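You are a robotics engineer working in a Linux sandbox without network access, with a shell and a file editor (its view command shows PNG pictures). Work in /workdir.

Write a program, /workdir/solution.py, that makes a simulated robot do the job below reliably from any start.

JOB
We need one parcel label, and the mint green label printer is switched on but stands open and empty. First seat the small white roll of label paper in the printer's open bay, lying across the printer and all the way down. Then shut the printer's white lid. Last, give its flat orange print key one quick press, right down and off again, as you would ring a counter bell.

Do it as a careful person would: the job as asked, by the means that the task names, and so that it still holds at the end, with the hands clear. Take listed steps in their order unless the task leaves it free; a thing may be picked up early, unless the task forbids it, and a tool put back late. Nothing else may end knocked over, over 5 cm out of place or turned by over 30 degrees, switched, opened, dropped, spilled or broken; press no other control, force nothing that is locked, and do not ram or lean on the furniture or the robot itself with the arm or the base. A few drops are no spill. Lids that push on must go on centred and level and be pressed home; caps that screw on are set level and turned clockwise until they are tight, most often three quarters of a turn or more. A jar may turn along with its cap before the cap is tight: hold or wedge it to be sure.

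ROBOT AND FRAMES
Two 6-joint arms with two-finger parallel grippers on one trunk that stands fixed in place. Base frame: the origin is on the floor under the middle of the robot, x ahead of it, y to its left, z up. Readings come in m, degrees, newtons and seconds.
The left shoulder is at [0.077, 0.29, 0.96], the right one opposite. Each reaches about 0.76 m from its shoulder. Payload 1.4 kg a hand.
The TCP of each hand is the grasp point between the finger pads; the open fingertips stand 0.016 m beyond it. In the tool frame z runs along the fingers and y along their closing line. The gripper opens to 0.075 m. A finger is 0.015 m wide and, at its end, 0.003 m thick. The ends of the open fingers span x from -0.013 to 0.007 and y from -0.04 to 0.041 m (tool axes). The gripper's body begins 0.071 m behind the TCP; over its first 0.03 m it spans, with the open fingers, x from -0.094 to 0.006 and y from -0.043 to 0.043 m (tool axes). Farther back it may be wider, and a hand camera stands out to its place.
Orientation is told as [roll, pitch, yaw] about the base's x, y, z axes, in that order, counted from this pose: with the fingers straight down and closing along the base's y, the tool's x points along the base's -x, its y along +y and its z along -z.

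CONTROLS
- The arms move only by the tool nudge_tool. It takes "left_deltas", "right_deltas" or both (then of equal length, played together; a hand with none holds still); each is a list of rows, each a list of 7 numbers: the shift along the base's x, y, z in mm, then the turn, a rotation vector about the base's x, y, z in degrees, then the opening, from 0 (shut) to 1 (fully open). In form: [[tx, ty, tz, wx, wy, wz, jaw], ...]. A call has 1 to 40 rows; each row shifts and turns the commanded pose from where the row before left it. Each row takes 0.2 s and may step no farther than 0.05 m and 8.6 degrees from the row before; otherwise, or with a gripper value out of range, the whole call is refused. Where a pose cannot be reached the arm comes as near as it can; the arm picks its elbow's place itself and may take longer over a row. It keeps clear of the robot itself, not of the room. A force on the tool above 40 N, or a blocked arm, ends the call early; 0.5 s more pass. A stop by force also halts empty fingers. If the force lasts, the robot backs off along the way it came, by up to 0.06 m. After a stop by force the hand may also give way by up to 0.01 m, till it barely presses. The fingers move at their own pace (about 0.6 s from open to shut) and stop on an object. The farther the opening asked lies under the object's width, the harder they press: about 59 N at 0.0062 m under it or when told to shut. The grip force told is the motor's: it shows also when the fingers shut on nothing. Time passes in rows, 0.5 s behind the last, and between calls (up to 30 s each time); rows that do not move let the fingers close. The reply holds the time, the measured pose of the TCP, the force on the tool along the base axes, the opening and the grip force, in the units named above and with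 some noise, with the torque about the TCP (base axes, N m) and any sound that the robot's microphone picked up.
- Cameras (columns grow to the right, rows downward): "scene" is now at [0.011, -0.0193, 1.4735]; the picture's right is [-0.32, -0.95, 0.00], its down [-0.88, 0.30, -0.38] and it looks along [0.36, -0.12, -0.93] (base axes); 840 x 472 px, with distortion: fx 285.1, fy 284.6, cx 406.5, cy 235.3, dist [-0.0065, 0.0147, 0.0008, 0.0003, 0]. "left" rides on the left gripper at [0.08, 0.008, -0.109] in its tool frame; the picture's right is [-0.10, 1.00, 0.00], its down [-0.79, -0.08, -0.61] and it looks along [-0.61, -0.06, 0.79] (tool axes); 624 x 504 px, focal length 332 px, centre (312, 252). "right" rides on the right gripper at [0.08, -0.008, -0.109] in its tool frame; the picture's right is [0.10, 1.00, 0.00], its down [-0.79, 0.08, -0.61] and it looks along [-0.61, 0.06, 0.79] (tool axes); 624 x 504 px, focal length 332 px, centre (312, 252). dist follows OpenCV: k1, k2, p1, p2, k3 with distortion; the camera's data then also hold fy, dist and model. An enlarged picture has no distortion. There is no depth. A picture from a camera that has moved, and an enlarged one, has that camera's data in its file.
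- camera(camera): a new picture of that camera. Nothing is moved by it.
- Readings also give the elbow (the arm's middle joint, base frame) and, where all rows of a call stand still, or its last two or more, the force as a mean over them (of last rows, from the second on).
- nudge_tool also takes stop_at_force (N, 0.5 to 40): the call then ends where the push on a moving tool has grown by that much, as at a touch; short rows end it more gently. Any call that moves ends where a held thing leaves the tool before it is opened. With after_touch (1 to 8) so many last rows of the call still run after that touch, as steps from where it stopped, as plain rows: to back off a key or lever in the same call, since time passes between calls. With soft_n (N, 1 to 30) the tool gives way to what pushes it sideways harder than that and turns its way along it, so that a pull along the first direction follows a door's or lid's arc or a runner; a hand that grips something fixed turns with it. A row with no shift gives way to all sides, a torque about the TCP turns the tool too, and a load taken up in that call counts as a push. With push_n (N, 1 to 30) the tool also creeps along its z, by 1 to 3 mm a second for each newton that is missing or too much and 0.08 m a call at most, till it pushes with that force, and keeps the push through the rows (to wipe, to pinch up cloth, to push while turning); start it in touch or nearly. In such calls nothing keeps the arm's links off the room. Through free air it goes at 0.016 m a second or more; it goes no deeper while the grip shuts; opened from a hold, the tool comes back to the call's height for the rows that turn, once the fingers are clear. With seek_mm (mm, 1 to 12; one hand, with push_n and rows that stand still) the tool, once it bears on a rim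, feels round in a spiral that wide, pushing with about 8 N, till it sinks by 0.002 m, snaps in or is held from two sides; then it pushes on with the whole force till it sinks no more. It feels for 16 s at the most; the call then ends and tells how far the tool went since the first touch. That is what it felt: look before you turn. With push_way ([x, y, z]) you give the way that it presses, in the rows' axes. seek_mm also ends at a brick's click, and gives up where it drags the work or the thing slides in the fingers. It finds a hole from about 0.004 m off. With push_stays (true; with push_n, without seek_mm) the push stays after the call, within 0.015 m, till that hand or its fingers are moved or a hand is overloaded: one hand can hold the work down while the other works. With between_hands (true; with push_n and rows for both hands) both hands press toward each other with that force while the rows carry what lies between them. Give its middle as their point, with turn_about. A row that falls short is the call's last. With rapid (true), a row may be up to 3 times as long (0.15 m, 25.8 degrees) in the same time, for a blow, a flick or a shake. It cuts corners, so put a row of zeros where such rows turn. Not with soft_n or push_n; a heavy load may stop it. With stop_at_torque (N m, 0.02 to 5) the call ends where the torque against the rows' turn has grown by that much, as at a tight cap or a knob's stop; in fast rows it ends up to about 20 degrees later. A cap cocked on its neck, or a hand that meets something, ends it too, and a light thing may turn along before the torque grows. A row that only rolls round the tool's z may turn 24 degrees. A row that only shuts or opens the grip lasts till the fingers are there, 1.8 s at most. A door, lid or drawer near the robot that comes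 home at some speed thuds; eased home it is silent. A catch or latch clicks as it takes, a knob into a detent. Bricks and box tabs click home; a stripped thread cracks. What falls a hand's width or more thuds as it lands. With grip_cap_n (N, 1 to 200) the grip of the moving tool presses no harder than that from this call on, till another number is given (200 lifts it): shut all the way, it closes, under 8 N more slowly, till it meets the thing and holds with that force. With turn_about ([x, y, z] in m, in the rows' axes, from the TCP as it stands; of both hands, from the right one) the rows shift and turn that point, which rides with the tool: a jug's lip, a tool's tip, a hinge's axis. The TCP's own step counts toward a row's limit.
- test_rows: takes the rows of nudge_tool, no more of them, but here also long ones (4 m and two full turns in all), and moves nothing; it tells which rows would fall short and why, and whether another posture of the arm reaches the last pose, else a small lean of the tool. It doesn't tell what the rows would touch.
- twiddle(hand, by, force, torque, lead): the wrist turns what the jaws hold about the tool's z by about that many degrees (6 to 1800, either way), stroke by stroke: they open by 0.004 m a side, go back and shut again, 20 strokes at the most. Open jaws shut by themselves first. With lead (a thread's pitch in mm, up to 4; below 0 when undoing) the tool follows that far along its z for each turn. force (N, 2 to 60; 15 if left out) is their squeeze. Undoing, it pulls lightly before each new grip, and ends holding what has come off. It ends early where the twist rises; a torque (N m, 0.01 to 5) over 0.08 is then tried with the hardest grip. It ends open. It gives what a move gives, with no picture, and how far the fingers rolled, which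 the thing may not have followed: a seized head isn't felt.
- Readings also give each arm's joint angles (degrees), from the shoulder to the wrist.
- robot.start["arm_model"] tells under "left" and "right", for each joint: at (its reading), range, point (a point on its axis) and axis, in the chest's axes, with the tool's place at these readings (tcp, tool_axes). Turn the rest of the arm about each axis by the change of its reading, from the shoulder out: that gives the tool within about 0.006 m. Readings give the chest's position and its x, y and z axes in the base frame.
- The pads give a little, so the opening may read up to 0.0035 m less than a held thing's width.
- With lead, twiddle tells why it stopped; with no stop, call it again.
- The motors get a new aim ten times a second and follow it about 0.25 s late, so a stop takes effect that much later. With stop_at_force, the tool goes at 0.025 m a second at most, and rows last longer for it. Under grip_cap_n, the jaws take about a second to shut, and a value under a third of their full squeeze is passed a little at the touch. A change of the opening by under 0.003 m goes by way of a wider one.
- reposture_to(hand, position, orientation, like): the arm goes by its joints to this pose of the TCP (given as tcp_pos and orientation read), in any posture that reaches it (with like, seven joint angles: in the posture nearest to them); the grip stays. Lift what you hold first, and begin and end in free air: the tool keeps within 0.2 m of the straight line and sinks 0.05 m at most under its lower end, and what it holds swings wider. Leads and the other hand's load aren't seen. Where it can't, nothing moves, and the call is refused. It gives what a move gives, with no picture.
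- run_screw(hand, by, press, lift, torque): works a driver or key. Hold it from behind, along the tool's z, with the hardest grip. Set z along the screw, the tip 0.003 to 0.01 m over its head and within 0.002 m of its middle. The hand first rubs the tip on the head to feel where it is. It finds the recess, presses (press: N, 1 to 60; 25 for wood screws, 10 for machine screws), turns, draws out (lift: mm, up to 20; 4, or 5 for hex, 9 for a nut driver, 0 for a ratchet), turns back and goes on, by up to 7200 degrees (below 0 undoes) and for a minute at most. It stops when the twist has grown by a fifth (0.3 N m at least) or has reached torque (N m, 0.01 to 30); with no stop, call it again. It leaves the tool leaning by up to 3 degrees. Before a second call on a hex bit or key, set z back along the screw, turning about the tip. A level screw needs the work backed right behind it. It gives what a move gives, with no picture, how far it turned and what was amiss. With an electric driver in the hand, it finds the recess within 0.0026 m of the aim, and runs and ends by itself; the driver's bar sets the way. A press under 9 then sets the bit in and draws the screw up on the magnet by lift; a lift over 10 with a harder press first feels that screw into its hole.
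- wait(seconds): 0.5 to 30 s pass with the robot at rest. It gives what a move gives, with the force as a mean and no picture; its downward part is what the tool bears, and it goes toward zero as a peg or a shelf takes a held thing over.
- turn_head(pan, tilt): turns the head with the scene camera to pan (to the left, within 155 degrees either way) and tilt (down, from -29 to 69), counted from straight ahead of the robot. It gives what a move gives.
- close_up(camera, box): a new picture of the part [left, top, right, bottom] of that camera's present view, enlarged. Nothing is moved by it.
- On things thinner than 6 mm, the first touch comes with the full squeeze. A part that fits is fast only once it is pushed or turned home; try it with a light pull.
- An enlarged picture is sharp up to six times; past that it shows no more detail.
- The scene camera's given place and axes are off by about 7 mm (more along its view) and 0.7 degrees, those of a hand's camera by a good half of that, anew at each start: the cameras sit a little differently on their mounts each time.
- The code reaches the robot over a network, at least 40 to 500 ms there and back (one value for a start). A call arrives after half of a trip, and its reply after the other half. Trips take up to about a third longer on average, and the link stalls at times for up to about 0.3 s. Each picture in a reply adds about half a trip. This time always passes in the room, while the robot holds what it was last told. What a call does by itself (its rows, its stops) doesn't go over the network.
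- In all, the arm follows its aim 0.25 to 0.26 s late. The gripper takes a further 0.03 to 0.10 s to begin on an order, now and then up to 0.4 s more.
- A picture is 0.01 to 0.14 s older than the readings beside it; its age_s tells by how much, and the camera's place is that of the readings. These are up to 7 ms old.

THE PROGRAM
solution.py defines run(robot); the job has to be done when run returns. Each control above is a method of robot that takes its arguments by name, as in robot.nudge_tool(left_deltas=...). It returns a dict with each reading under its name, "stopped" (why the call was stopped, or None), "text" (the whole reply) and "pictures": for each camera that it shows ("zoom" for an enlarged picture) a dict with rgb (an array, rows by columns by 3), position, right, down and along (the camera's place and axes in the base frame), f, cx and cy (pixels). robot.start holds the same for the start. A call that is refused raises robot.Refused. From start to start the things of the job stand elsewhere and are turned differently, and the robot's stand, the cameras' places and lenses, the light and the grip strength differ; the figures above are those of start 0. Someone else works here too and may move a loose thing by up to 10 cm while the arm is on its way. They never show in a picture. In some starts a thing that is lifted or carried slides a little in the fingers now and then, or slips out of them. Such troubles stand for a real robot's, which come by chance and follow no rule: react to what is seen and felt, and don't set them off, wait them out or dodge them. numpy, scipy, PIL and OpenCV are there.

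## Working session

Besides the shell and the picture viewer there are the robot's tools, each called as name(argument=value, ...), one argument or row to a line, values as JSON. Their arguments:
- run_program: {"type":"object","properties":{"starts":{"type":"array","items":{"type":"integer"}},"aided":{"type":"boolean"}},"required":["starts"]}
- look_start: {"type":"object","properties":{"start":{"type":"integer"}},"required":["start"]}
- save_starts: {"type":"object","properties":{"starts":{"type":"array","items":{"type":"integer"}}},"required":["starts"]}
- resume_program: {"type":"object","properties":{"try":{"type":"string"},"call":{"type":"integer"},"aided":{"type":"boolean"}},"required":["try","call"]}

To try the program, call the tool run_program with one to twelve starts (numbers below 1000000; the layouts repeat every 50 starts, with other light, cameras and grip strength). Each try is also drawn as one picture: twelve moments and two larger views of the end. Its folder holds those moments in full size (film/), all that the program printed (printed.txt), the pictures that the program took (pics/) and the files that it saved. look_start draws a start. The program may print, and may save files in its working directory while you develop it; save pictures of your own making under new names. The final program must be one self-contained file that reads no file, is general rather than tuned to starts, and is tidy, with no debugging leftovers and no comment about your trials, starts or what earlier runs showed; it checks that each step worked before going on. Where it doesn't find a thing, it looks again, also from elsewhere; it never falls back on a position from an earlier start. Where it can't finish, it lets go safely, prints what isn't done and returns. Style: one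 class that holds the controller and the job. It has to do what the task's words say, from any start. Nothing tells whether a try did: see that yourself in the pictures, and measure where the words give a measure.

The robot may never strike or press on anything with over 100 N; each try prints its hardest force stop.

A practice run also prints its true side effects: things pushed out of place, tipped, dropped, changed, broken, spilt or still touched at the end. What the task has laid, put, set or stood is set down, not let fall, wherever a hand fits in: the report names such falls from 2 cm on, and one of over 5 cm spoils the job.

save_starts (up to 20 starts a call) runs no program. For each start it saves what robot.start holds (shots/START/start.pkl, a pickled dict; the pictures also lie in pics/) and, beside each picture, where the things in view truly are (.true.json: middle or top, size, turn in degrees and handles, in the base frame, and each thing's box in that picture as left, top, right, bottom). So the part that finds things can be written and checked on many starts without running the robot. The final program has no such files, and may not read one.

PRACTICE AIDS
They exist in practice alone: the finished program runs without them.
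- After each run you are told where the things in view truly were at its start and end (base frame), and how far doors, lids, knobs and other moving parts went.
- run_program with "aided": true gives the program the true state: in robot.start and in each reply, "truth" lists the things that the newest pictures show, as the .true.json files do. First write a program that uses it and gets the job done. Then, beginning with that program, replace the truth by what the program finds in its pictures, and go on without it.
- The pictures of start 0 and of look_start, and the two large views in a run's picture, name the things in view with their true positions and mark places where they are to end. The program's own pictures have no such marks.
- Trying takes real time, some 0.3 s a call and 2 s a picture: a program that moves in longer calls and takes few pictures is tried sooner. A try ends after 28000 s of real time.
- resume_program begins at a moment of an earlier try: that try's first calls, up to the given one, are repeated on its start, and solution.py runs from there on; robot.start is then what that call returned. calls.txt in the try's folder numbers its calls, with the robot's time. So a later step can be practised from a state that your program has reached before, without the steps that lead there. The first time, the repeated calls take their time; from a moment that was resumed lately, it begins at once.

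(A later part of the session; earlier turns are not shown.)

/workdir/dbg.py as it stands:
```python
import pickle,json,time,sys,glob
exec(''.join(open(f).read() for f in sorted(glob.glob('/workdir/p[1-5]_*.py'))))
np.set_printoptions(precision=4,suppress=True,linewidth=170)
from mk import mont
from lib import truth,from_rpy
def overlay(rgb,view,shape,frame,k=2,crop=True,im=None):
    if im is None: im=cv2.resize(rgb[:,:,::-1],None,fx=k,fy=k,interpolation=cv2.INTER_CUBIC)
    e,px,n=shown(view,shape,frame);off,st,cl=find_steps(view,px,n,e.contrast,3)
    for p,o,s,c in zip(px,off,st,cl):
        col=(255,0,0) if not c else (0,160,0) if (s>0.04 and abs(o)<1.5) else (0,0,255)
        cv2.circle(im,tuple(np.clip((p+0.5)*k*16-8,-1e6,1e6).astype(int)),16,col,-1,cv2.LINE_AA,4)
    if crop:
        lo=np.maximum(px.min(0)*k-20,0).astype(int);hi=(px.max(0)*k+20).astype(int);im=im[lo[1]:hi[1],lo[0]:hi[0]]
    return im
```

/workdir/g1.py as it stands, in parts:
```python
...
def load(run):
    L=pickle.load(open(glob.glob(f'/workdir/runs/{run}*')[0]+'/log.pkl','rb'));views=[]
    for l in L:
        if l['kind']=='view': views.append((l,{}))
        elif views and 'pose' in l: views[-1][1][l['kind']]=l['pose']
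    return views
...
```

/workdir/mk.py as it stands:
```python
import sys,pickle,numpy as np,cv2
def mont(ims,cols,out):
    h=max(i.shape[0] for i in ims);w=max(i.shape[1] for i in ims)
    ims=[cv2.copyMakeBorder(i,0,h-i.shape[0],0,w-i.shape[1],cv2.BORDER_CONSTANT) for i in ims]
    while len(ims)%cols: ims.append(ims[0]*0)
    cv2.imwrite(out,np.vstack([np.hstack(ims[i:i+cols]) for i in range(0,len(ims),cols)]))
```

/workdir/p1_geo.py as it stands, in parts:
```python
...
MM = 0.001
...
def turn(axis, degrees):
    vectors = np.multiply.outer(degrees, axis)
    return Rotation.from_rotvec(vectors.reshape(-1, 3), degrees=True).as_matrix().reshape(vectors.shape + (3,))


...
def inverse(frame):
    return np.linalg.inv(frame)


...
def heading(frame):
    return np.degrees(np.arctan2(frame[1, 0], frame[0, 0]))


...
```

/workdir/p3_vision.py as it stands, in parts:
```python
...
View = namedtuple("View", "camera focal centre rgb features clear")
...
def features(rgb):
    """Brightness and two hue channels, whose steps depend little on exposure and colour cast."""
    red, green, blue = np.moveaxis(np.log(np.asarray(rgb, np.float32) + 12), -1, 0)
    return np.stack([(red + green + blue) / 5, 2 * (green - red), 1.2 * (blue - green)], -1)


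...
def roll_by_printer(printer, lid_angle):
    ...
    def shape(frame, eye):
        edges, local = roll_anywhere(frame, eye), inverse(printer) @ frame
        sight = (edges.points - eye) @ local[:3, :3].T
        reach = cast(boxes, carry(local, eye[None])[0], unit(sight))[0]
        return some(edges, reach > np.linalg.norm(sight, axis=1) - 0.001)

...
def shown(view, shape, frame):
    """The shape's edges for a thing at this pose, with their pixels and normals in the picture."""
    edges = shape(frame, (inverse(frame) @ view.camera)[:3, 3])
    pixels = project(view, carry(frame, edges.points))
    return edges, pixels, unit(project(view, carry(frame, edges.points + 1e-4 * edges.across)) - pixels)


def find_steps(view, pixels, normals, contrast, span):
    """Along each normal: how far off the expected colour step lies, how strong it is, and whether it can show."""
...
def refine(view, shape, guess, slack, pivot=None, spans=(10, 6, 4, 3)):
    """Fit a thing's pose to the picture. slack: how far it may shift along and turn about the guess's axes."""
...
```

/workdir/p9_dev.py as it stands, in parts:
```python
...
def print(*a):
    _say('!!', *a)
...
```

```bash
cd /workdir; grep -n "not where" runs/024_start3/dev.txt | head -5; sed -n 1,90p runs/024_start3/dev.txt | cut -c1-220
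```

```text
8:!! Setback: the roll is not where it was.
66:!! Setback: the printer is not where it was.
84:!! Setback: the printer is not where it was.
102:!! Setback: the printer is not where it was.
121:!! Setback: the printer is not where it was.

view 0 head 
view 1 zoom  <0.95/712> head printer [531.9  87.3 749. ] y-64.7 [0. 0.] lid 105.0
view 2 zoom  <0.93/106> head roll [ 596.6 -139.3  767.2] y145.1 [-0.3  0. ]
== pick right 35
  t17.6 r n17 d [ 301  332 -157] Fz -0.9 op 0.0753 e 64   miss [-2.7  0.9  1.3]
view 3 right 0.92 <0.38/42>
!! Setback: the roll is not where it was.
  t22.4 r n17 d [-300 -333  156] Fz 2.2 op 0.0753 e 100   miss [ 2.5 -1.   0.2]
view 4 head 
view 5 zoom  <0.94/710> head printer [531.9  87.3 749. ] y-64.7 [0. 0.] lid 105.0
view 6 zoom  <0.95/108> head roll [ 538.9 -129.1  767.3] y149.1 [-0.3  0. ]
== pick right 35
  t36.9 r n16 d [ 240  340 -157] Fz 0.7 op 0.0753 e 86   miss [-1.6 -1.   1.7]
view 7 right 0.92 <0.99/111> roll [ 536.  -121.4  761.4] y148.7 [2.7 0. ]
  t39.2 r n5 d [ 25  -8 -51] Fz 0.6 op 0.052 e 84   miss [-1.   0.4 -1.7]
view 8 right 0.92 <0.97/108> roll [ 538.8 -124.   761.1] y148.6 [2.7 0. ]
  t41.5 r n4 d [ 20 -13 -29] Fz 1.7 op 0.052 e 82   miss [-0.1 -0.5 -1.8]
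  t43.7 r n1 d [0 0 0] Fz 0.6 op 0.0311 e 82  
  t45.0 r n3 d [-19  11  35] Fz -1.6 op 0.0311 e 84   miss [-1.2  1.2 -1.3]
view 9 right 0.92 grip [-3.6 -0.   7.3] y-0.2 [-35.1  -0.1]
== seat right
  t49.3 r n13 d [ 10 199  77] Fz -1.2 op 0.0311 e 48   miss [ 1.1 -0.5 -1.5]
view 10 right 0.92 grip [-3.4 -0.1  7.1] y0.1 [-35.2   0.1] printer [526.   94.  747.3] y-64.5 [-2.4 -1.8]
    ROLL [ -0.1   1.2 121.7] [-0.9 -1.8] true [  0.4   3.1 121. ]
  t51.4 r n4 d [ -2   0 -46] Fz 0.1 op 0.0311 e 54   miss [-1.7  1.4  3.9]
view 11 right 0.92 grip [-3.2 -0.   7. ] y-0.1 [-35.1  -0. ] printer [528.6  91.6 746.5] y-64.9 [-2.3 -2.1]
    ROLL [-5.4 -3.  80.9] [ 0.8 -0.4] true [-4.9 -0.9 80. ]
  t53.2 r n3 d [  3  -6 -31] Fz 1.6 op 0.0311 e 55   miss [-0.6 -2.5 -5.3]
view 12 right 0.92 <0.95/80> grip [ 1.  -0.2 11.4] y0.8 [-44.5   0.4] printer [530.9  91.9 746.5] y-65.1 [-2.2 -1.9]
    ROLL [ 1.5 -4.3 45. ] [ 0.3 13.9] true [ 1.8 -0.9 50. ]
  t56.3 r n3 d [ 1  6 21] Fz -0.9 op 0.0311 e 79   miss [-0.5 -0.7 -3.5]
view 13 right 0.92 grip [ 1.1 -0.3 11.3] y1.1 [-44.6   0.6] <0.64/214> <0.63/212> <0.63/212> printer [530.1  95.5 746.5] y-64.7 [-2.  -1.8]
    ROLL [ 4.3 -1.6 53.1] [-0.6  0.4] true [ 4.5  0.  59. ]
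  t60.3 r n1 d [-1  4 -4] Fz -0.2 op 0.0311 e 78   miss [1.3 0.4 1.4]
view 14 right 0.92 <0.91/99> grip [-2.7 -0.1  6.4] y0.1 [-35.1   0.2] <0.68/200> <0.68/199> <0.68/199> printer [529.   94.9 745.6] y-64.2 [-2.1 -1.8]
    ROLL [ 0.1  1.1 64.9] [ -0.7 -13.3] true [ 0.9  4.  64. ]
  t66.2 r n3 d [  0  -3 -11] Fz 0.8 op 0.0311 e 54   miss [ 0.9  0.7 -0.1]
view 15 right 0.92 grip [-3.4  0.   7.1] y-0.2 [-35.1   0.1] printer [529.7  92.5 746.6] y-65.1 [-2.2 -1.8]
    ROLL [-2.9  2.5 55.2] [ 1.  -0.4] true [-2.3  4.4 54. ]
  t67.5 r n1 d [ 0 -4 11] Fz -2.4 op 0.0311 e 55   miss [-1.1 -1.5 -5.9]
view 16 right 0.92 <0.95/81> grip [ 1.  -0.2 11.4] y0.8 [-44.5   0.6] <0.72/206> printer [531.3  92.2 748.2] y-65.2 [-2.1 -1.8]
    ROLL [ 0.1 -3.5 42.8] [ 0.2 13.6] true [ 0.9 -0.4 48. ]
  t71.4 r n3 d [ 0  3 10] Fz -3.0 op 0.0311 e 78   miss [ 0.8 -0.1  1.2]
  t72.7 r n3 d [ -3  -3 -27] Fz 2.1 op 0.0311 e 79   miss [0.8 0.4 3.6]
view 17 right 0.92 grip [ 1.8 -0.3 10.6] y1.0 [-44.5   0.7] <0.69/222> <0.68/219> <0.68/221> printer [530.1  95.2 745.5] y-64.8 [-2.  -1.9]
    ROLL [ 3.3 -0.8 50.9] [-0.5 -0.3] true [ 3.6  2.7 57. ]
  t76.6 r n3 d [ 5  6 38] Fz -1.9 op 0.0311 e 75   miss [ -1.1  -1.2 -10.5]
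view 18 right 0.92 grip [ 0.  -0.3 12.7] y1.6 [-44.7   1. ] <0.71/234> <0.71/234> <0.71/234> printer [529.   94.8 746.2] y-64.4 [-2.2 -1.8]
    ROLL [ 0.9  3.7 65.1] [-0.8  1.4] true [ 0.4  3.1 71. ]
  t80.6 r n1 d [ -5   2 -10] Fz -0.3 op 0.0311 e 78   miss [0.8 2.2 3.8]
view 19 right 0.92 grip [ 0.5 -0.5 12.3] y2.1 [-44.8   1.2] <0.68/202> <0.66/196> <0.66/196> printer [529.5  95.6 746.4] y-64.5 [-2.1 -1.6]
    ROLL [-1.1  1.5 60. ] [ 0.1 -0.1] true [-1.4  1.8 66. ]
  t84.6 r n1 d [  0  -6 -16] Fz 2.1 op 0.0311 e 79   miss [ 1.4 -0.4  1.1]
view 20 right 0.92 grip [ 1.  -0.7 11.8] y2.6 [-44.9   1.5] <0.69/198> <0.65/205> <0.65/205> printer [529.9  95.  745.3] y-64.6 [-2.  -1.9]
    ROLL [ 0.5  1.1 58.8] [-0.3 -0.7] true [-0.   2.2 65. ]
  t88.9 r n3 d [ 2  4 -9] Fz 1.9 op 0.0311 e 79   miss [-0.7  0.4  2.4]
view 21 right 0.92 grip [ 2.1 -0.8 10.5] y3.0 [-44.9   1.7] printer [529.9  94.4 745.4] y-65.0 [-1.8 -2.2]
    ROLL [-0.9 -1.3 46.6] [ 0.2 -0.3] true [-1.4  1.8 53. ]
  t90.7 r n3 d [ 1 -1 -9] Fz 3.0 op 0.0311 e 78   miss [1.3 1.1 5.4]
view 22 right 0.92 grip [ 3.3 -1.   9.4] y3.1 [-44.8   1.7] printer [530.1  94.4 745.7] y-64.3 [-2.3 -2.1]
    ROLL [-0.8 -0.3 39.4] [-0.7 -0.6] true [-1.4  4.  46. ]
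  t92.6 r n1 d [0 0 0] Fz -0.5 op 0.0378 e 78  
  t93.9 r n3 d [-23 -12  38] Fz -2.4 op 0.0378 e 88   miss [-0.1  0.8  3.7]
view 23 right 0.92 <0.59/230> <0.59/229> <0.58/228>
!! Setback: the printer is not where it was.
  t97.8 r n4 d [-32 -18  29] Fz -2.0 op 0.0378 e 98   miss [-0.6  1.2 -0. ]
  t102.8 r n21 d [-221 -503  147] Fz 0.5 op 0.0378 e 100   miss [1.6 1.7 3.6]
  t103.9 r n1 d [0 0 0] Fz 0.0 op 0.0747 e 100  
view 24 head 
view 25 zoom  <0.83/619> head printer [531.1  88.2 749.1] y-65.7 [0. 0.] lid 105.0
view 26 zoom  <0.28/22>
view 27 zoom  <0.29/23>
== peer_at
  t117.5 l n20 d [ 242 -383  -61] Fz -1.8 op 0.075 e 44   miss [ 0.7 -1.6  2.7]
view 28 left 0.65 <0.72/493> printer [522.7 107.8 744.7] y-64.2 [-2.1 -2.1] tip [ 25.7 -50.2 181.6] <0.81/92>
    BAY [-1.7  1.9 38.7] [-2.3 30.9] False true [-0.5  1.3 39. ]
== pick left 25
  t126.0 l n24 d [  3  29 -80] Fz 1.7 op 0.075 e 56   miss [1.5 1.  0.1]
view 29 left 0.98 printer [528.7 104.2 744.3] y-64.3 [-1.3 -1.5] tip [  0.4 -34.3 108. ] <0.90/77>
    BAY [-1.5  1.7 38.9] [-3.2 28.5] False true [-0.5  1.3 39. ]
  t129.6 l n5 d [ 19  11 -46] Fz 1.6 op 0.0431 e 58   miss [-1.6  0.4 -2.1]
view 30 left 0.98 <0.59/275> <0.58/274> <0.58/274>
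!! Setback: the printer is not where it was.
  t134.1 l n4 d [-12 -18  55] Fz -2.5 op 0.0431 e 55   miss [-2.8 -1.7 -3.3]
  t138.7 l n19 d [-251  361  133] Fz 0.1 op 0.0431 e 99   miss [4.  0.6 3.2]
  t139.8 l n1 d [0 0 0] Fz 1.5 op 0.0753 e 99  
view 31 head 
view 32 zoom  <0.83/619> head printer [531.2  88.2 748.9] y-65.7 [0. 0.] lid 105.0
view 33 zoom  <0.28/22>
```

```bash
cd /workdir; python3 lv.py 024_start3 11,12,13,14,22,23 1
```

```text
(no output)
```

View /workdir/v/lv.png

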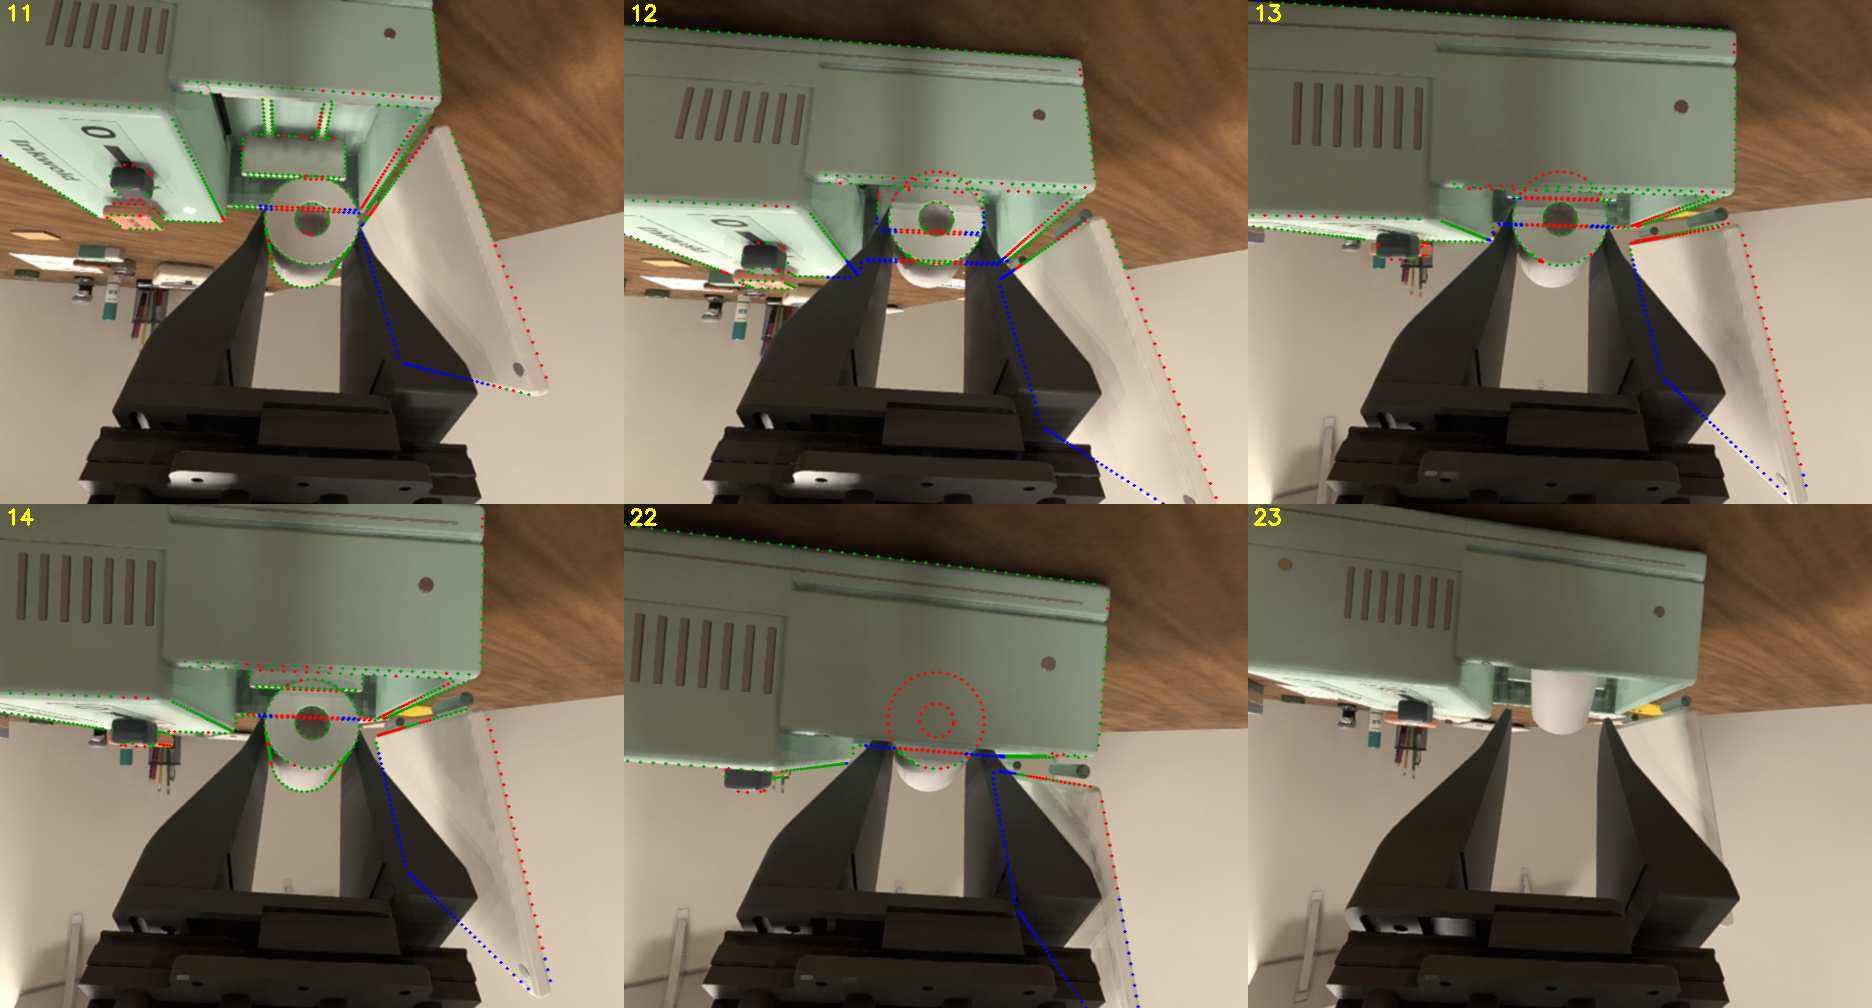

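```bash
cd /workdir; for s in 1 4 8; do echo "--- $s"; grep -E "ROLL|BAY|==|!!|INK|grip" runs/024_start$s/dev.txt | cut -c1-170; done
```

```text
--- 1
== pick right 20
view 5 right 0.85 grip [ 3.4 -0.1 10.4] y-0.1 [-19.6  -0. ]
== seat right
view 6 right 0.85 grip [ 3.6 -0.2 10.4] y0.1 [-20.   0.] printer [ 551.7 -111.7  750.9] y61.0 [-0.1 -1.9]
    ROLL [  2.1  -2.8 118.2] [-1.4  2.2] true [  2.3  -4.4 116. ]
view 7 right 0.85 grip [ 3.6 -0.2 10.4] y0.1 [-20.   0.] printer [ 549.9 -108.3  751.6] y61.2 [-0.  -1.9]
    ROLL [-3.8 -1.  68.6] [0.1 0.7] true [-3.9 -3.2 67. ]
view 8 right 0.85 grip [ 3.7 -0.2 10.2] y0.0 [-19.9   0. ] printer [ 549.6 -107.5  752.1] y61.2 [ 0. -2.]
    ROLL [-2.9  2.3 51. ] [-0.   0.4] true [-2.2 -0.1 49. ]
view 9 right 0.85 grip [ 3.6 -0.2 10.4] y0.1 [-20.   0.] printer [ 549.7 -107.7  751.8] y61.2 [ 0.1 -1.9]
    ROLL [-0.4  0.6 57.4] [0.1 0.1] true [-0.4 -1.4 56. ]
view 10 right 0.85 grip [ 3.5 -0.2 10.5] y0.1 [-19.9   0. ] printer [ 549.6 -108.1  750.9] y61.1 [ 0.  -1.9]
    ROLL [ 2.3 -2.3 53. ] [ 0.1 -0.8] true [ 2.3 -4.4 51. ]
view 11 right 0.85 grip [ 3.5 -0.2 10.3] y0.2 [-19.9   0.1] printer [ 550.1 -108.8  751.9] y61.2 [ 0.  -1.9]
    ROLL [-2.5  2.8 68.7] [0.4 0.4] true [-2.7  0.8 67. ]
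view 12 right 0.85 grip [ 3.5 -0.2 10.4] y0.2 [-19.9   0.1] printer [ 549.4 -108.   751.1] y61.2 [-0.  -1.9]
    ROLL [ 2.  -1.4 64.4] [ 0.1 -0.7] true [ 1.9 -3.5 63. ]
view 13 right 0.85 grip [ 3.6 -0.2 10.3] y0.1 [-20.   0.] printer [ 549.5 -108.5  751.4] y61.2 [ 0.1 -1.9]
    ROLL [ 0.5  1.2 59.2] [-0.1  0. ] true [ 0.5 -0.9 57. ]
view 14 right 0.85 grip [ 3.4 -0.2 10.5] y0.1 [-19.9   0. ] printer [ 549.7 -108.2  751.7] y61.1 [ 0.  -1.9]
    ROLL [ 1.4 -0.4 49.5] [-0.  -0.5] true [ 1.4 -2.6 48. ]
view 15 right 0.85 grip [ 3.5 -0.2 10.4] y0.1 [-20.   0.] printer [ 549.9 -108.5  751.6] y61.2 [-0.  -1.9]
    ROLL [-0.4  1.3 76. ] [-0.   0.4] true [-0.9 -0.5 74. ]
view 16 right 0.85 grip [ 3.6 -0.2 10.3] y0.2 [-20.    0.1] printer [ 549.6 -108.3  751.3] y61.2 [ 0.  -1.9]
    ROLL [ 1.3  0.1 59.1] [ 0.  -0.2] true [ 0.9 -1.8 57. ]
view 17 right 0.85 grip [ 3.5 -0.2 10.5] y0.2 [-20.    0.1] printer [ 550.1 -107.2  752.8] y61.2 [ 0.1 -2.1]
    ROLL [ 0.   0.9 55.2] [-0. -0.] true [ 0.5 -0.9 54. ]
view 18 right 0.85 grip [ 3.6 -0.2 10.4] y0.1 [-20.   0.] printer [ 549.7 -107.6  752.1] y61.2 [ 0.1 -2. ]
    ROLL [-0.8  2.6 56.3] [-0.1  0.2] true [-0.5  0.9 55. ]
view 19 right 0.85 grip [ 3.6 -0.2 10.3] y0.1 [-20.   0.] printer [ 549.1 -107.5  751.1] y61.3 [ 0.1 -1.9]
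    ROLL [ 1.6  1.  50. ] [ 0.3 -0.3] true [ 1.8 -1.3 48. ]
view 20 right 0.85 grip [ 3.5 -0.2 10.3] y0.1 [-19.9   0. ] printer [ 549.8 -107.5  751.8] y61.3 [ 0.1 -1.9]
    ROLL [-0.1  2.  71.6] [0.1 0. ] true [ 0.  0. 70.]
view 21 right 0.85 grip [ 3.5 -0.2 10.5] y0.2 [-19.9   0. ] printer [ 550.1 -110.   751.2] y61.0 [-0.  -1.9]
    ROLL [ 2.6  1.  62.3] [ 0.1 -0.3] true [ 2.7 -0.8 61. ]
view 22 right 0.85 grip [ 3.6 -0.2 10.3] y0.1 [-20.   0.] printer [ 550.2 -110.   751.4] y61.0 [ 0. -2.]
    ROLL [-0.5  3.1 56.2] [-0.   0.3] true [-0.5  0.9 54. ]
view 23 right 0.85 grip [ 3.6 -0.2 10.3] y0.2 [-20.    0.1] printer [ 550.2 -110.2  751.5] y61.0 [ 0.  -1.9]
    ROLL [-0.1  1.5 58.6] [ 0.1 -0.1] true [ 0.5 -0.9 57. ]
view 24 right 0.85 grip [ 3.7 -0.2 10.2] y0.2 [-19.9   0.1] printer [ 549.7 -109.8  750.8] y61.0 [ 0.1 -1.9]
    ROLL [ 1.6 -0.  48.4] [ 0.2 -0.4] true [ 1.4 -2.6 47. ]
view 25 right 0.85 <0.90/44> grip [ 8.5 -0.1  8. ] y0.4 [-13.1   0.1] printer [ 550.  -109.3  751.1] y61.1 [ 0.2 -1.9]
    ROLL [ 1.6  5.2 31.2] [ 0.5 -7.4] true [ 1.4 -2.6 29. ]
    BAY [-2.3 -1.  29.5] [-0.2 -0.1] True true [-2.2 -2.3 28. ]
== shut_lid
== tap_key
== peer_at
INK 0.0196
--- 4
== pick left 15
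!! Setback: the roll is not where it was.
== pick left 25
!! Setback: the arm was stopped on its way.
== pick left 20
view 15 left 0.98 grip [1.5 0.1 7.7] y-0.3 [-17.9  -0.1]
== seat left
view 16 left 0.98 grip [ 2. -0.  7.] y0.2 [-18.5   0. ] printer [444.6 149.6 749.7] y-17.8 [1.  0.5]
    ROLL [ -1.4 -22.3 121.9] [0.3 0.9] true [ -0.8 -21.2 120. ]
view 17 left 0.98 grip [ 2.4 -0.   8.8] y-0.1 [-14.6  -0. ] printer [446.2 146.1 748.8] y-18.0 [ 2.2 -0.8]
    ROLL [-0.4  2.1 77. ] [-1.  -2.6] true [-0.3  1.  75. ]
view 18 left 0.98 grip [ 2.4 -0.   8.8] y-0.1 [-14.3  -0. ] printer [444.9 144.5 749.2] y-18.2 [ 2.1 -0.8]
    ROLL [ 0.2  1.1 57.4] [-0.2 -0.5] true [ 1.   0.3 56. ]
view 19 left 0.98 grip [ 2.4 -0.   8.8] y-0.2 [-14.2  -0. ] printer [445.2 144.1 750.2] y-18.2 [ 2.3 -0.8]
    ROLL [-0.5  0.8 55. ] [-0.1 -0.2] true [ 0.  0. 53.]
view 20 left 0.98 <0.85/86> grip [ 2.1 -0.1  9.2] y-0.4 [-13.6  -0.1] printer [444.3 144.9 749.1] y-18.2 [ 2.2 -0.8]
    ROLL [-1.2  0.2 44.2] [-0.5 -0.6] true [-1.  -0.3 43. ]
view 21 left 0.98 grip [3.8 0.1 7.6] y0.2 [-14.4   0. ] printer [444.2 144.9 749. ] y-18.2 [ 2.1 -0.8]
    ROLL [-1.   2.3 30.4] [0.4 0.6] true [-1.  -0.3 28. ]
    BAY [-1.6 -0.3 29.2] [-0.2 -0.5] True true [-1.  -0.3 28. ]
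== shut_lid
== tap_key
== peer_at
INK 0.0232
--- 8
== pick left 5
view 5 left 0.99 grip [-2.8  0.1  5.7] y-0.1 [-9.2 -0. ]
== seat left
view 6 left 0.99 grip [-2.3  0.   5.2] y0.3 [-9.3  0. ] <0.73/487> printer [454.1 150.2 745. ] y129.5 [3.3 1.4]
    ROLL [  8.6   2.6 120.5] [ 0.4 -1.1] true [  8.4   0.9 118. ]
view 7 left 0.99 grip [-2.4  0.   5.2] y0.4 [-9.1  0.1] <0.69/339> <0.68/338> <0.68/339> printer [456.8 147.2 746.1] y129.3 [3.3 1.2]
    ROLL [ 4.9 -0.8 77.5] [-0.4 -0.1] true [ 4.5 -2.4 75. ]
view 8 left 0.99 grip [-2.7  0.   5.7] y0.4 [-8.9  0.1] printer [457.7 146.6 746. ] y129.2 [3.1 1.2]
    ROLL [-0.1 -0.6 54.9] [-0.1 -0.3] true [ 0.1 -1.4 53. ]
view 9 left 0.99 grip [-2.5  0.   5.4] y0.4 [-9.   0.1] printer [458.4 146.7 746. ] y129.3 [3.2 1.3]
    ROLL [ 0.1  1.  43.8] [-0.  0.] true [ 0.  0. 42.]
view 10 left 0.99 grip [-2.2  0.1  5.1] y0.3 [-8.9  0.1] printer [459.5 146.8 745.8] y129.3 [3.2 1. ]
    ROLL [ 0.4  1.4 30.2] [-0.1  0. ] true [ 0.8 -0.6 28. ]
!! Setback: the printer is not where it was.
== peer_at
    BAY [-1.2 -0.  28.4] [ 0.2 -1.3] True true [-0.6 -0.8 28. ]
== shut_lid
== tap_key
== peer_at
INK 0.1497
```

```bash
cd /workdir; python3 - <<'E'
import pickle
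L=pickle.load(open('runs/024_start1/log.pkl','rb'))
V=[l for l in L if l['kind']=='view']
for k,v in V[3]['truth'].items(): print(k,v)
print()
for k,v in V[26]['truth'].items(): print(k,v)
E
ls runs | tr '\n' ' '; cat lib.py | head -40
```

```text
thermal label roll {'name': 'thermal label roll', 'centre': [0.569, -0.216, 0.766], 'size': [0.052, 0.031, 0.031], 'yaw': -20.0, 'tilt': 0, 'foot_top_z': [0.75, 0.781]}
printer roll bay {'name': 'printer roll bay', 'top': [0.546, -0.111, 0.762], 'size': [0.058, 0.06], 'yaw': 152.0}
printer roll lid {'name': 'printer roll lid', 'centre': [0.521, -0.158, 0.846], 'handles': [[0.511, -0.177, 0.874]], 'moves': 'turns', 'axis': [0.88, -0.47, 0.0], 'pivot': [0.525, -0.15, 0.804], 'now': 105.0, 'shut_open': [0.0, 105.0]}
print key {'name': 'print key', 'centre': [0.557, -0.03, 0.813], 'moves': 'slides', 'axis': [0.0, 0.0, -1.0], 'now': -0.0, 'shut_open': [0.0, 0.002]}
printer power switch {'name': 'printer power switch', 'centre': [0.586, -0.062, 0.813], 'handles': [[0.586, -0.062, 0.813]], 'moves': 'slides', 'axis': [-0.88, 0.47, 0.0], 'now': 0.012, 'shut_open': [0.0, 0.012]}
label printer {'name': 'label printer', 'centre': [0.573, -0.06, 0.779], 'size': [0.1, 0.203, 0.058], 'yaw': 152.0, 'tilt': 0, 'foot_top_z': [0.75, 0.808]}
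night sticker pack {'name': 'night sticker pack', 'centre': [0.813, -0.385, 0.771], 'size': [0.165, 0.048, 0.002], 'yaw': -135.0, 'tilt': 47, 'foot_top_z': [0.753, 0.789]}
tulip sticker pack {'name': 'tulip sticker pack', 'centre': [0.816, -0.392, 0.776], 'size': [0.15, 0.061, 0.001], 'yaw': -135.0, 'tilt': 47, 'foot_top_z': [0.753, 0.799]}
checked sticker pack {'name': 'checked sticker pack', 'centre': [0.806, -0.41, 0.777], 'size': [0.135, 0.065, 0.001], 'yaw': -135.0, 'tilt': 47, 'foot_top_z': [0.753, 0.801]}
rosebud sticker pack {'name': 'rosebud sticker pack', 'centre': [0.815, -0.397, 0.777], 'size': [0.145, 0.064, 0.001], 'yaw': -135.0, 'tilt': 47, 'foot_top_z': [0.753, 0.801]}
posy sticker pack {'name': 'posy sticker pack', 'centre': [0.818, -0.404, 0.778], 'size': [0.165, 0.068, 0.001], 'yaw': -135.0, 'tilt': 47, 'foot_top_z': [0.753, 0.804]}
moon sticker pack {'name': 'moon sticker pack', 'centre': [0.838, -0.373, 0.775], 'size': [0.13, 0.058, 0.001], 'yaw': -135.0, 'tilt': 47, 'foot_top_z': [0.753, 0.797]}
mint-edged sticker pack {'name': 'mint-edged sticker pack', 'centre': [0.836, -0.402, 0.778], 'size': [0.15, 0.066, 0.003], 'yaw': -135.0, 'tilt': 48, 'foot_top_z': [0.753, 0.804]}
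bunny sticker pack {'name': 'bunny sticker pack', 'centre': [0.833, -0.417, 0.784], 'size': [0.175, 0.083, 0.002], 'yaw': -135.0, 'tilt': 48, 'foot_top_z': [0.753, 0.815]}
autumn sticker pack {'name': 'autumn sticker pack', 'centre': [0.854, -0.394, 0.781], 'size': [0.14, 0.075, 0.001], 'yaw': -135.0, 'tilt': 48, 'foot_top_z': [0.753, 0.809]}
sticker tub {'name': 'sticker tub', 'centre': [0.839, -0.423, 0.783], 'size': [0.219, 0.148, 0.066], 'yaw': -135.0, 'tilt': 0, 'foot_top_z': [0.75, 0.816]}

thermal label roll {'name': 'thermal label roll', 'centre': [0.547, -0.114, 0.778], 'size': [0.052, 0.031, 0.031], 'yaw': -28.0, 'tilt': 2, 'foot_top_z': [0.762, 0.794]}
printer roll bay {'name': 'printer roll bay', 'top': [0.546, -0.111, 0.762], 'size': [0.058, 0.06], 'yaw': 152.0}
printer roll lid {'name': 'printer roll lid', 'centre': [0.521, -0.158, 0.846], 'handles': [[0.511, -0.177, 0.874]], 'moves': 'turns', 'axis': [0.88, -0.47, 0.0], 'pivot': [0.525, -0.15, 0.804], 'now': 105.0, 'shut_open': [0.0, 105.0]}
print key {'name': 'print key', 'centre': [0.557, -0.03, 0.814], 'moves': 'slides', 'axis': [0.0, 0.0, -1.0], 'now': -0.0, 'shut_open': [0.0, 0.002]}
printer power switch {'name': 'printer power switch', 'centre': [0.586, -0.062, 0.813], 'handles': [[0.586, -0.062, 0.813]], 'moves': 'slides', 'axis': [-0.88, 0.47, 0.0], 'now': 0.012, 'shut_open': [0.0, 0.012]}
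label printer {'name': 'label printer', 'centre': [0.573, -0.06, 0.779], 'size': [0.1, 0.203, 0.058], 'yaw': 152.0, 'tilt': 0, 'foot_top_z': [0.75, 0.808]}
cardboard offcut {'name': 'cardboard offcut', 'centre': [0.88, -0.06, 0.752], 'size': [0.04, 0.03, 0.004], 'yaw': -60.0, 'tilt': 0, 'foot_top_z': [0.75, 0.754]}
night sticker pack {'name': 'night sticker pack', 'centre': [0.813, -0.385, 0.771], 'size': [0.165, 0.048, 0.002], 'yaw': -135.0, 'tilt': 47, 'foot_top_z': [0.753, 0.789]}
tulip sticker pack {'name': 'tulip sticker pack', 'centre': [0.816, -0.392, 0.776], 'size': [0.15, 0.061, 0.001], 'yaw': -135.0, 'tilt': 47, 'foot_top_z': [0.753, 0.799]}
rosebud sticker pack {'name': 'rosebud sticker pack', 'centre': [0.815, -0.397, 0.777], 'size': [0.145, 0.064, 0.001], 'yaw': -135.0, 'tilt': 47, 'foot_top_z': [0.753, 0.801]}
block eraser {'name': 'block eraser', 'centre': [0.92, 0.01, 0.759], 'size': [0.055, 0.024, 0.018], 'yaw': -70.0, 'tilt': 0, 'foot_top_z': [0.75, 0.768]}
moon sticker pack {'name': 'moon sticker pack', 'centre': [0.838, -0.373, 0.775], 'size': [0.13, 0.058, 0.001], 'yaw': -135.0, 'tilt': 47, 'foot_top_z': [0.753, 0.797]}
checked sticker pack {'name': 'checked sticker pack', 'centre': [0.806, -0.41, 0.777], 'size': [0.135, 0.065, 0.001], 'yaw': -135.0, 'tilt': 47, 'foot_top_z': [0.753, 0.801]}
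posy sticker pack {'name': 'posy sticker pack', 'centre': [0.818, -0.404, 0.778], 'size': [0.165, 0.068, 0.001], 'yaw': -135.0, 'tilt': 47, 'foot_top_z': [0.753, 0.804]}
mint-edged sticker pack {'name': 'mint-edged sticker pack', 'centre': [0.836, -0.402, 0.778], 'size': [0.15, 0.066, 0.003], 'yaw': -135.0, 'tilt': 48, 'foot_top_z': [0.753, 0.804]}
autumn sticker pack {'name': 'autumn sticker pack', 'centre': [0.854, -0.394, 0.781], 'size': [0.14, 0.075, 0.001], 'yaw': -135.0, 'tilt': 48, 'foot_top_z': [0.753, 0.809]}
002_start1 004_start5 005_start5 006_start5 007_start10 008_start13 009_start14 009_start2 009_start8 009_start9 010_start10 011_start10 012_start10 012_start21 012_start3 013_start10 014_start10 015_start10 016_start10 017_start10 017_start5 017_start8 017_start9 018_start10 018_start5 018_start8 018_start9 019_start10 020_start10 020_start5 020_start9 021_start10 021_start20 021_start27 021_start9 022_start9 023_start9 024_start1 024_start3 024_start4 024_start8 import numpy as np, cv2, pickle, json
from scipy.spatial.transform import Rotation as Ro
np.set_printoptions(precision=4,suppress=True,linewidth=150)
DOWN=np.diag([-1.,1,-1])
def rot(v): return Ro.from_rotvec(v).as_matrix()
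def rz(d): return rot([0,0,np.radians(d)])
def ry(d): return rot([0,np.radians(d),0])
def rx(d): return rot([np.radians(d),0,0])
def from_rpy(o): return Ro.from_euler('xyz',o,degrees=True).as_matrix()@DOWN
def to_rpy(R): return Ro.from_matrix(R@DOWN).as_euler('xyz',degrees=True)
def proj(p,X):
    d=np.array(X)-p['position']
    return np.stack([p['cx']+p['f']*(d@p['right'])/(d@p['along']),p['cy']+p['f']*(d@p['down'])/(d@p['along'])],-1)
LO=np.array([-148,-88,2,-88,2,-118.]);HI=np.array([173,118,175,88,178,118.])
def ik(hand,p,R):
    side=1 if hand=='left' else -1
    x,z=R[...,0],R[...,2]
    W=p-0.1663*z-0.044*x-np.array([0.06,0.3*side,0.96])
    az=np.arctan2(W[...,1],W[...,0]);c,s=np.cos(az),np.sin(az)
    zr,zt=z[...,0]*c+z[...,1]*s,-z[...,0]*s+z[...,1]*c
    pitch=np.arctan2(zr,-z[...,2])
    u=np.hypot(W[...,0],W[...,1])-0.02-0.074*np.sin(pitch);w=W[...,2]+0.074*np.cos(pitch)
    a,b=0.264,np.hypot(0.245,0.06);d=np.hypot(u,w)
    bend=np.arccos(np.clip((d*d-a*a-b*b)/(2*a*b),-1,1))
    q2=np.arctan2(u,w)-np.arctan2(b*np.sin(bend),a+b*np.cos(bend))
    q4=bend+np.arctan2(0.06,0.245)
    q5=np.pi-pitch-q2-q4
    q6=np.arcsin(zt)
    back=-np.stack([np.cos(pitch)*c,np.cos(pitch)*s,np.sin(pitch)],-1)
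    q7=np.arctan2(np.sum(np.cross(back,x)*z,-1),np.sum(back*x,-1))
    return np.degrees(np.stack([-side*az,q2,q4,q5,np.pi/2+side*q6,-side*q7],-1)),a+b-d
def truth(s):
    T={}
    for c in ['left','right','scene']:
        for t in json.load(open(f'/workdir/shots/{s}/pics/000_{c}.true.json'))['things']: T[t['name']]=t
    l=T['printer roll lid'];pc=np.array(T['label printer']['centre']);u=pc-l['pivot'];u[2]=0
    a=np.degrees(np.arctan2(u[1],u[0]));y=T['label printer']['yaw']-90;a=y+180*round((a-y)/180)
    O=(np.array(l['pivot'])+rz(a)@[0.044,0,0]+pc-rz(a)@[0.0583,0,0]+T['print key']['centre']-rz(a)@[0.077,0.028,0])/3;O[2]=0.75
    r=T['thermal label roll']
    return O,a,np.array(r['centre']),r['yaw']
```

```bash
cd /workdir; cat > h1.py <<'E'
from dbg import *
def load(run):
    L=pickle.load(open(glob.glob(f'/workdir/runs/{run}')[0]+'/log.pkl','rb'));views=[]
    for l in L:
        if l['kind']=='view': views.append((l,{}))
        elif views and l['kind'] in('printer','roll','grip','seated','head printer','head roll'): views[-1][1][l['kind']]=l['pose']
    return views
def getview(l):
    rgb=cv2.imdecode(l['rgb'],1).astype(np.float32)
    return View(l['camera'],l['focal'],l['centre'],rgb,features(rgb),cv2.imdecode(l['clear'],0))
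def true_roll(l,printer):
    T=l['truth']
    if 'thermal label roll' in T and 'printer roll bay' in T:
        b=T['printer roll bay'];d=np.array(T['thermal label roll']['centre'])-(*b['top'][:2],0.75)
        y=b['yaw']-90;y+=180*round((heading(printer)-y)/180)
        return turn(Z,-y)@d
E
python3 - <<'E'
from h1 import *
ims=[]
for run,i in(('024_start1',6),('024_start4',16),('024_start8',6),('024_start3',10)):
    l,f=load(run)[i];v=getview(l);v=v._replace(clear=np.ones_like(v.clear))
    im=overlay(v.rgb.astype(np.uint8),v,roll_anywhere,l['tool']@f['grip'],5)
    ims.append(cv2.copyMakeBorder(im,0,900-im.shape[0],0,620-im.shape[1],0))
mont(ims,4,'v/a.png')
E
```

```text
(no output)
```

View /workdir/v/a.png

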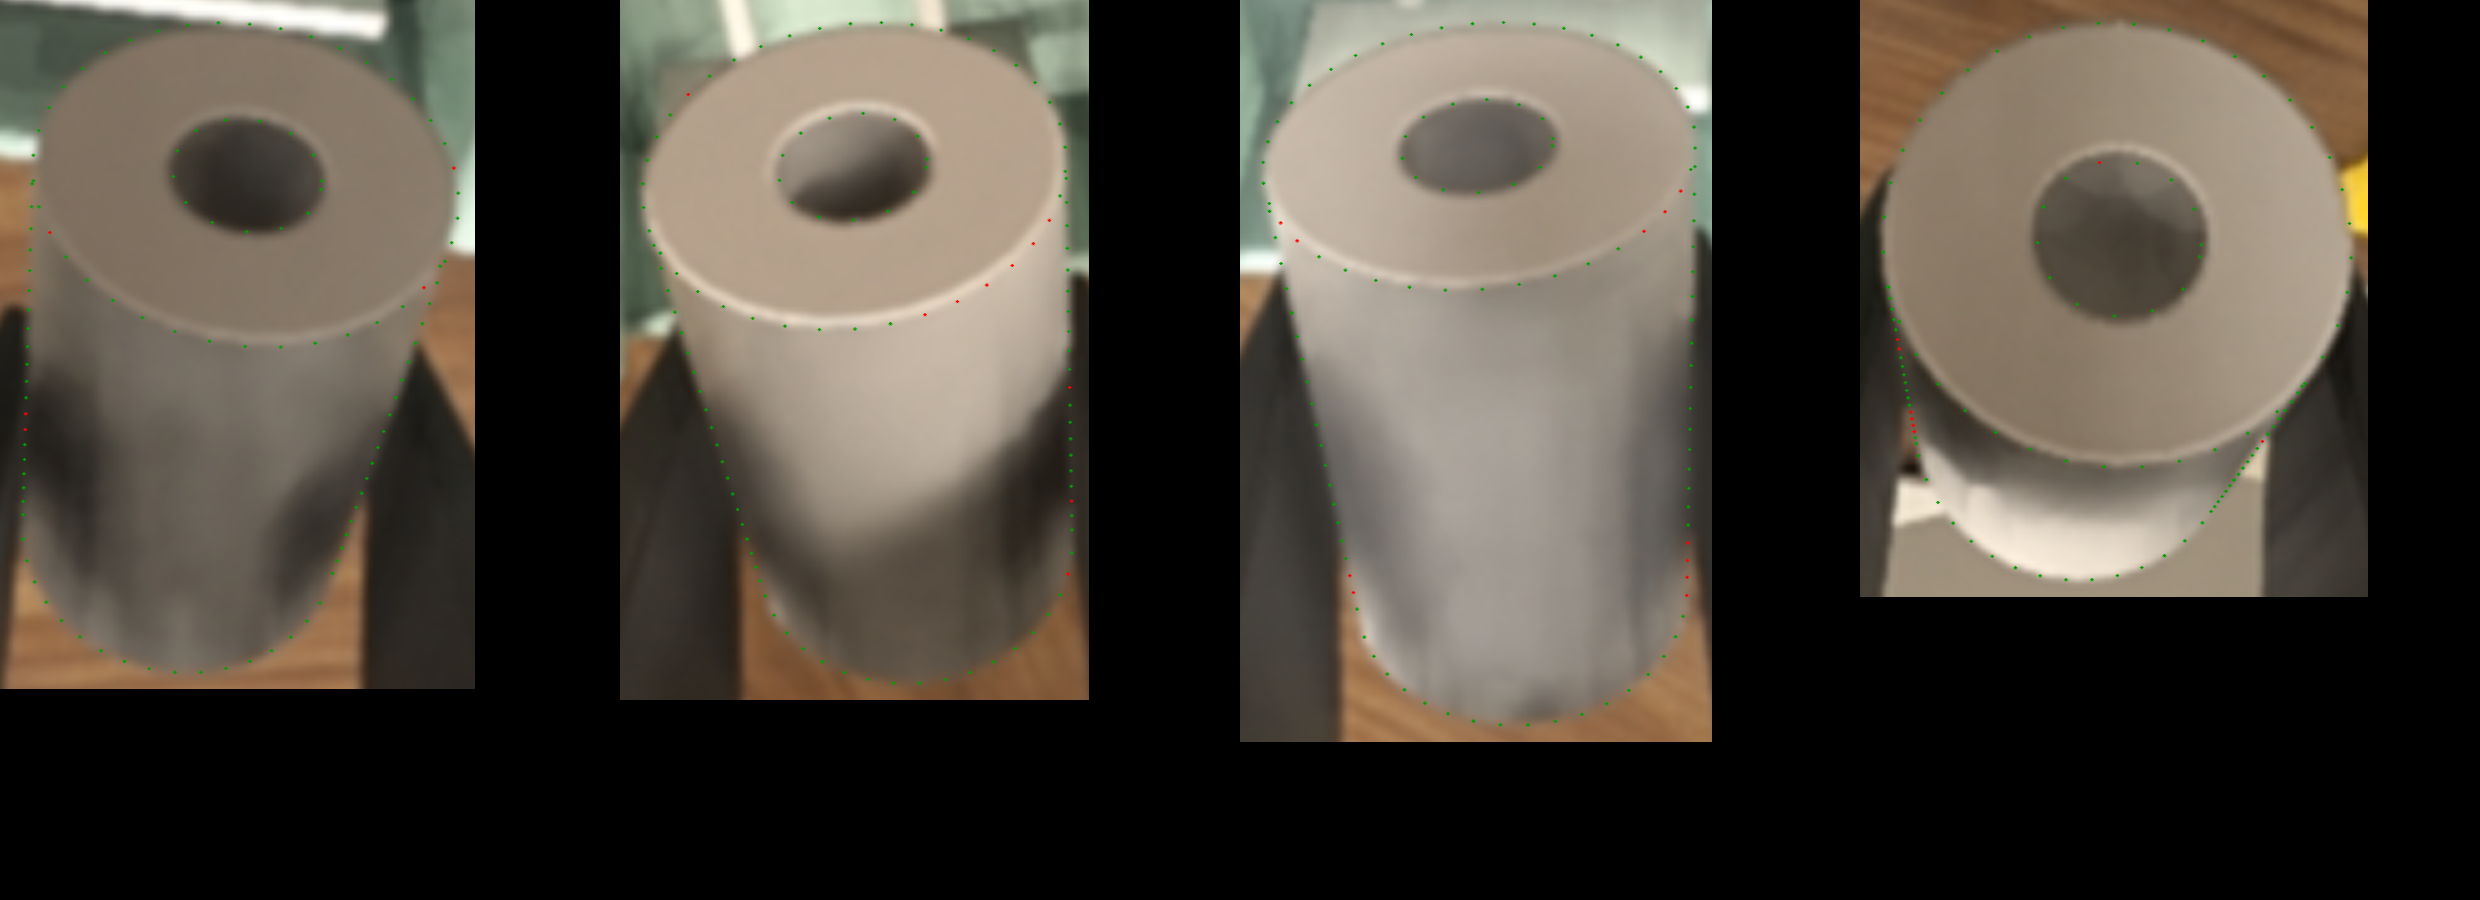

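```bash
cd /workdir; cat > h2.py <<'E'
from h1 import *
import dbg
D=[]
for run in('024_start1','024_start4','024_start8','024_start3'):
    for i,(l,f) in enumerate(load(run)):
        if 'grip' in f and 'printer' in f:
            t=true_roll(l,f['printer'])
            if t is not None and t[2]>0.04 and not(run[-1]=='3' and abs(f['grip'][2,0])>0.65): D.append((run,i,l,f,t))
D=D[::2]
print(len(D))
for R,H,C in[(15.7,26,5.5),(15.7,26,5.9),(15.9,26,5.9),(16.1,26,5.9),(15.9,25.7,5.9),(15.9,26.3,5.9),(15.7,25.7,5.9),(16.1,26,6.2)]:
    dbg.ROLL_WRAP=(R-15.5)*MM;dbg.ROLL_HALF_LENGTH=H*MM;dbg.CORE_RADIUS=C*MM
    out={};ms=[]
    for run,i,l,f,t in D:
        v=getview(l);v=v._replace(clear=np.ones_like(v.clear))
        sh=roll_by_printer(f['printer'],105)
        fit=refine(v,sh,l['tool']@f['grip'],(0.008,0.0007,0.008,0.01,10,1.5))
        e,px,n=shown(v,sh,fit.pose);off,st,cl=find_steps(v,px,n,e.contrast,3)
        ms.append(np.mean(np.minimum(np.abs(off[st>0.04]),1.5)**2)**.5)
        r=(inverse(f['printer'])@fit.pose)[:3,3];c=(inverse(f['printer'])@v.camera)[:3,3]
        d=(r-t)*1e3;d[1]*=np.sign(c[1]);out.setdefault(run,[]).append(d)
    print(R,H,C,'rms %.3f'%np.mean(ms),*[np.round(np.mean(x,0),1) for x in out.values()])
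E
python3 h2.py
```

```text
20
15.7 26 5.5 rms 0.624 [-0.1  2.1  1.8] [-0.3  0.9  2. ] [-0.1  1.2  2.2] [-0.8  1.9  1.4]
15.7 26 5.9 rms 0.592 [-0.1  1.9  1.6] [-0.4  0.7  1.8] [-0.1  1.1  2.1] [-0.8  1.7  1.3]
15.9 26 5.9 rms 0.578 [0.  0.9 0.8] [-0.5 -0.1  0.9] [-0.2  0.3  1.2] [-0.8  0.6  0.7]
16.1 26 5.9 rms 0.570 [ 0.1 -0.1  0. ] [-0.6 -0.9  0.1] [-0.2 -0.5  0.3] [-0.7 -0.6  0. ]
15.9 25.7 5.9 rms 0.563 [0.  1.2 1. ] [-0.5  0.4  1.2] [-0.1  0.6  1.5] [-0.8  0.9  0.8]
15.9 26.3 5.9 rms 0.587 [0.1 0.5 0.6] [-0.5 -0.5  0.7] [-0.2 -0.1  0.9] [-0.7  0.2  0.6]
15.7 25.7 5.9 rms 0.583 [-0.1  2.2  1.8] [-0.3  1.2  2.1] [-0.   1.4  2.4] [-0.8  2.   1.4]
16.1 26 6.2 rms 0.611 [ 0.1 -0.3 -0.1] [-0.7 -1.  -0. ] [-0.3 -0.6  0.3] [-0.7 -0.8 -0. ]
```

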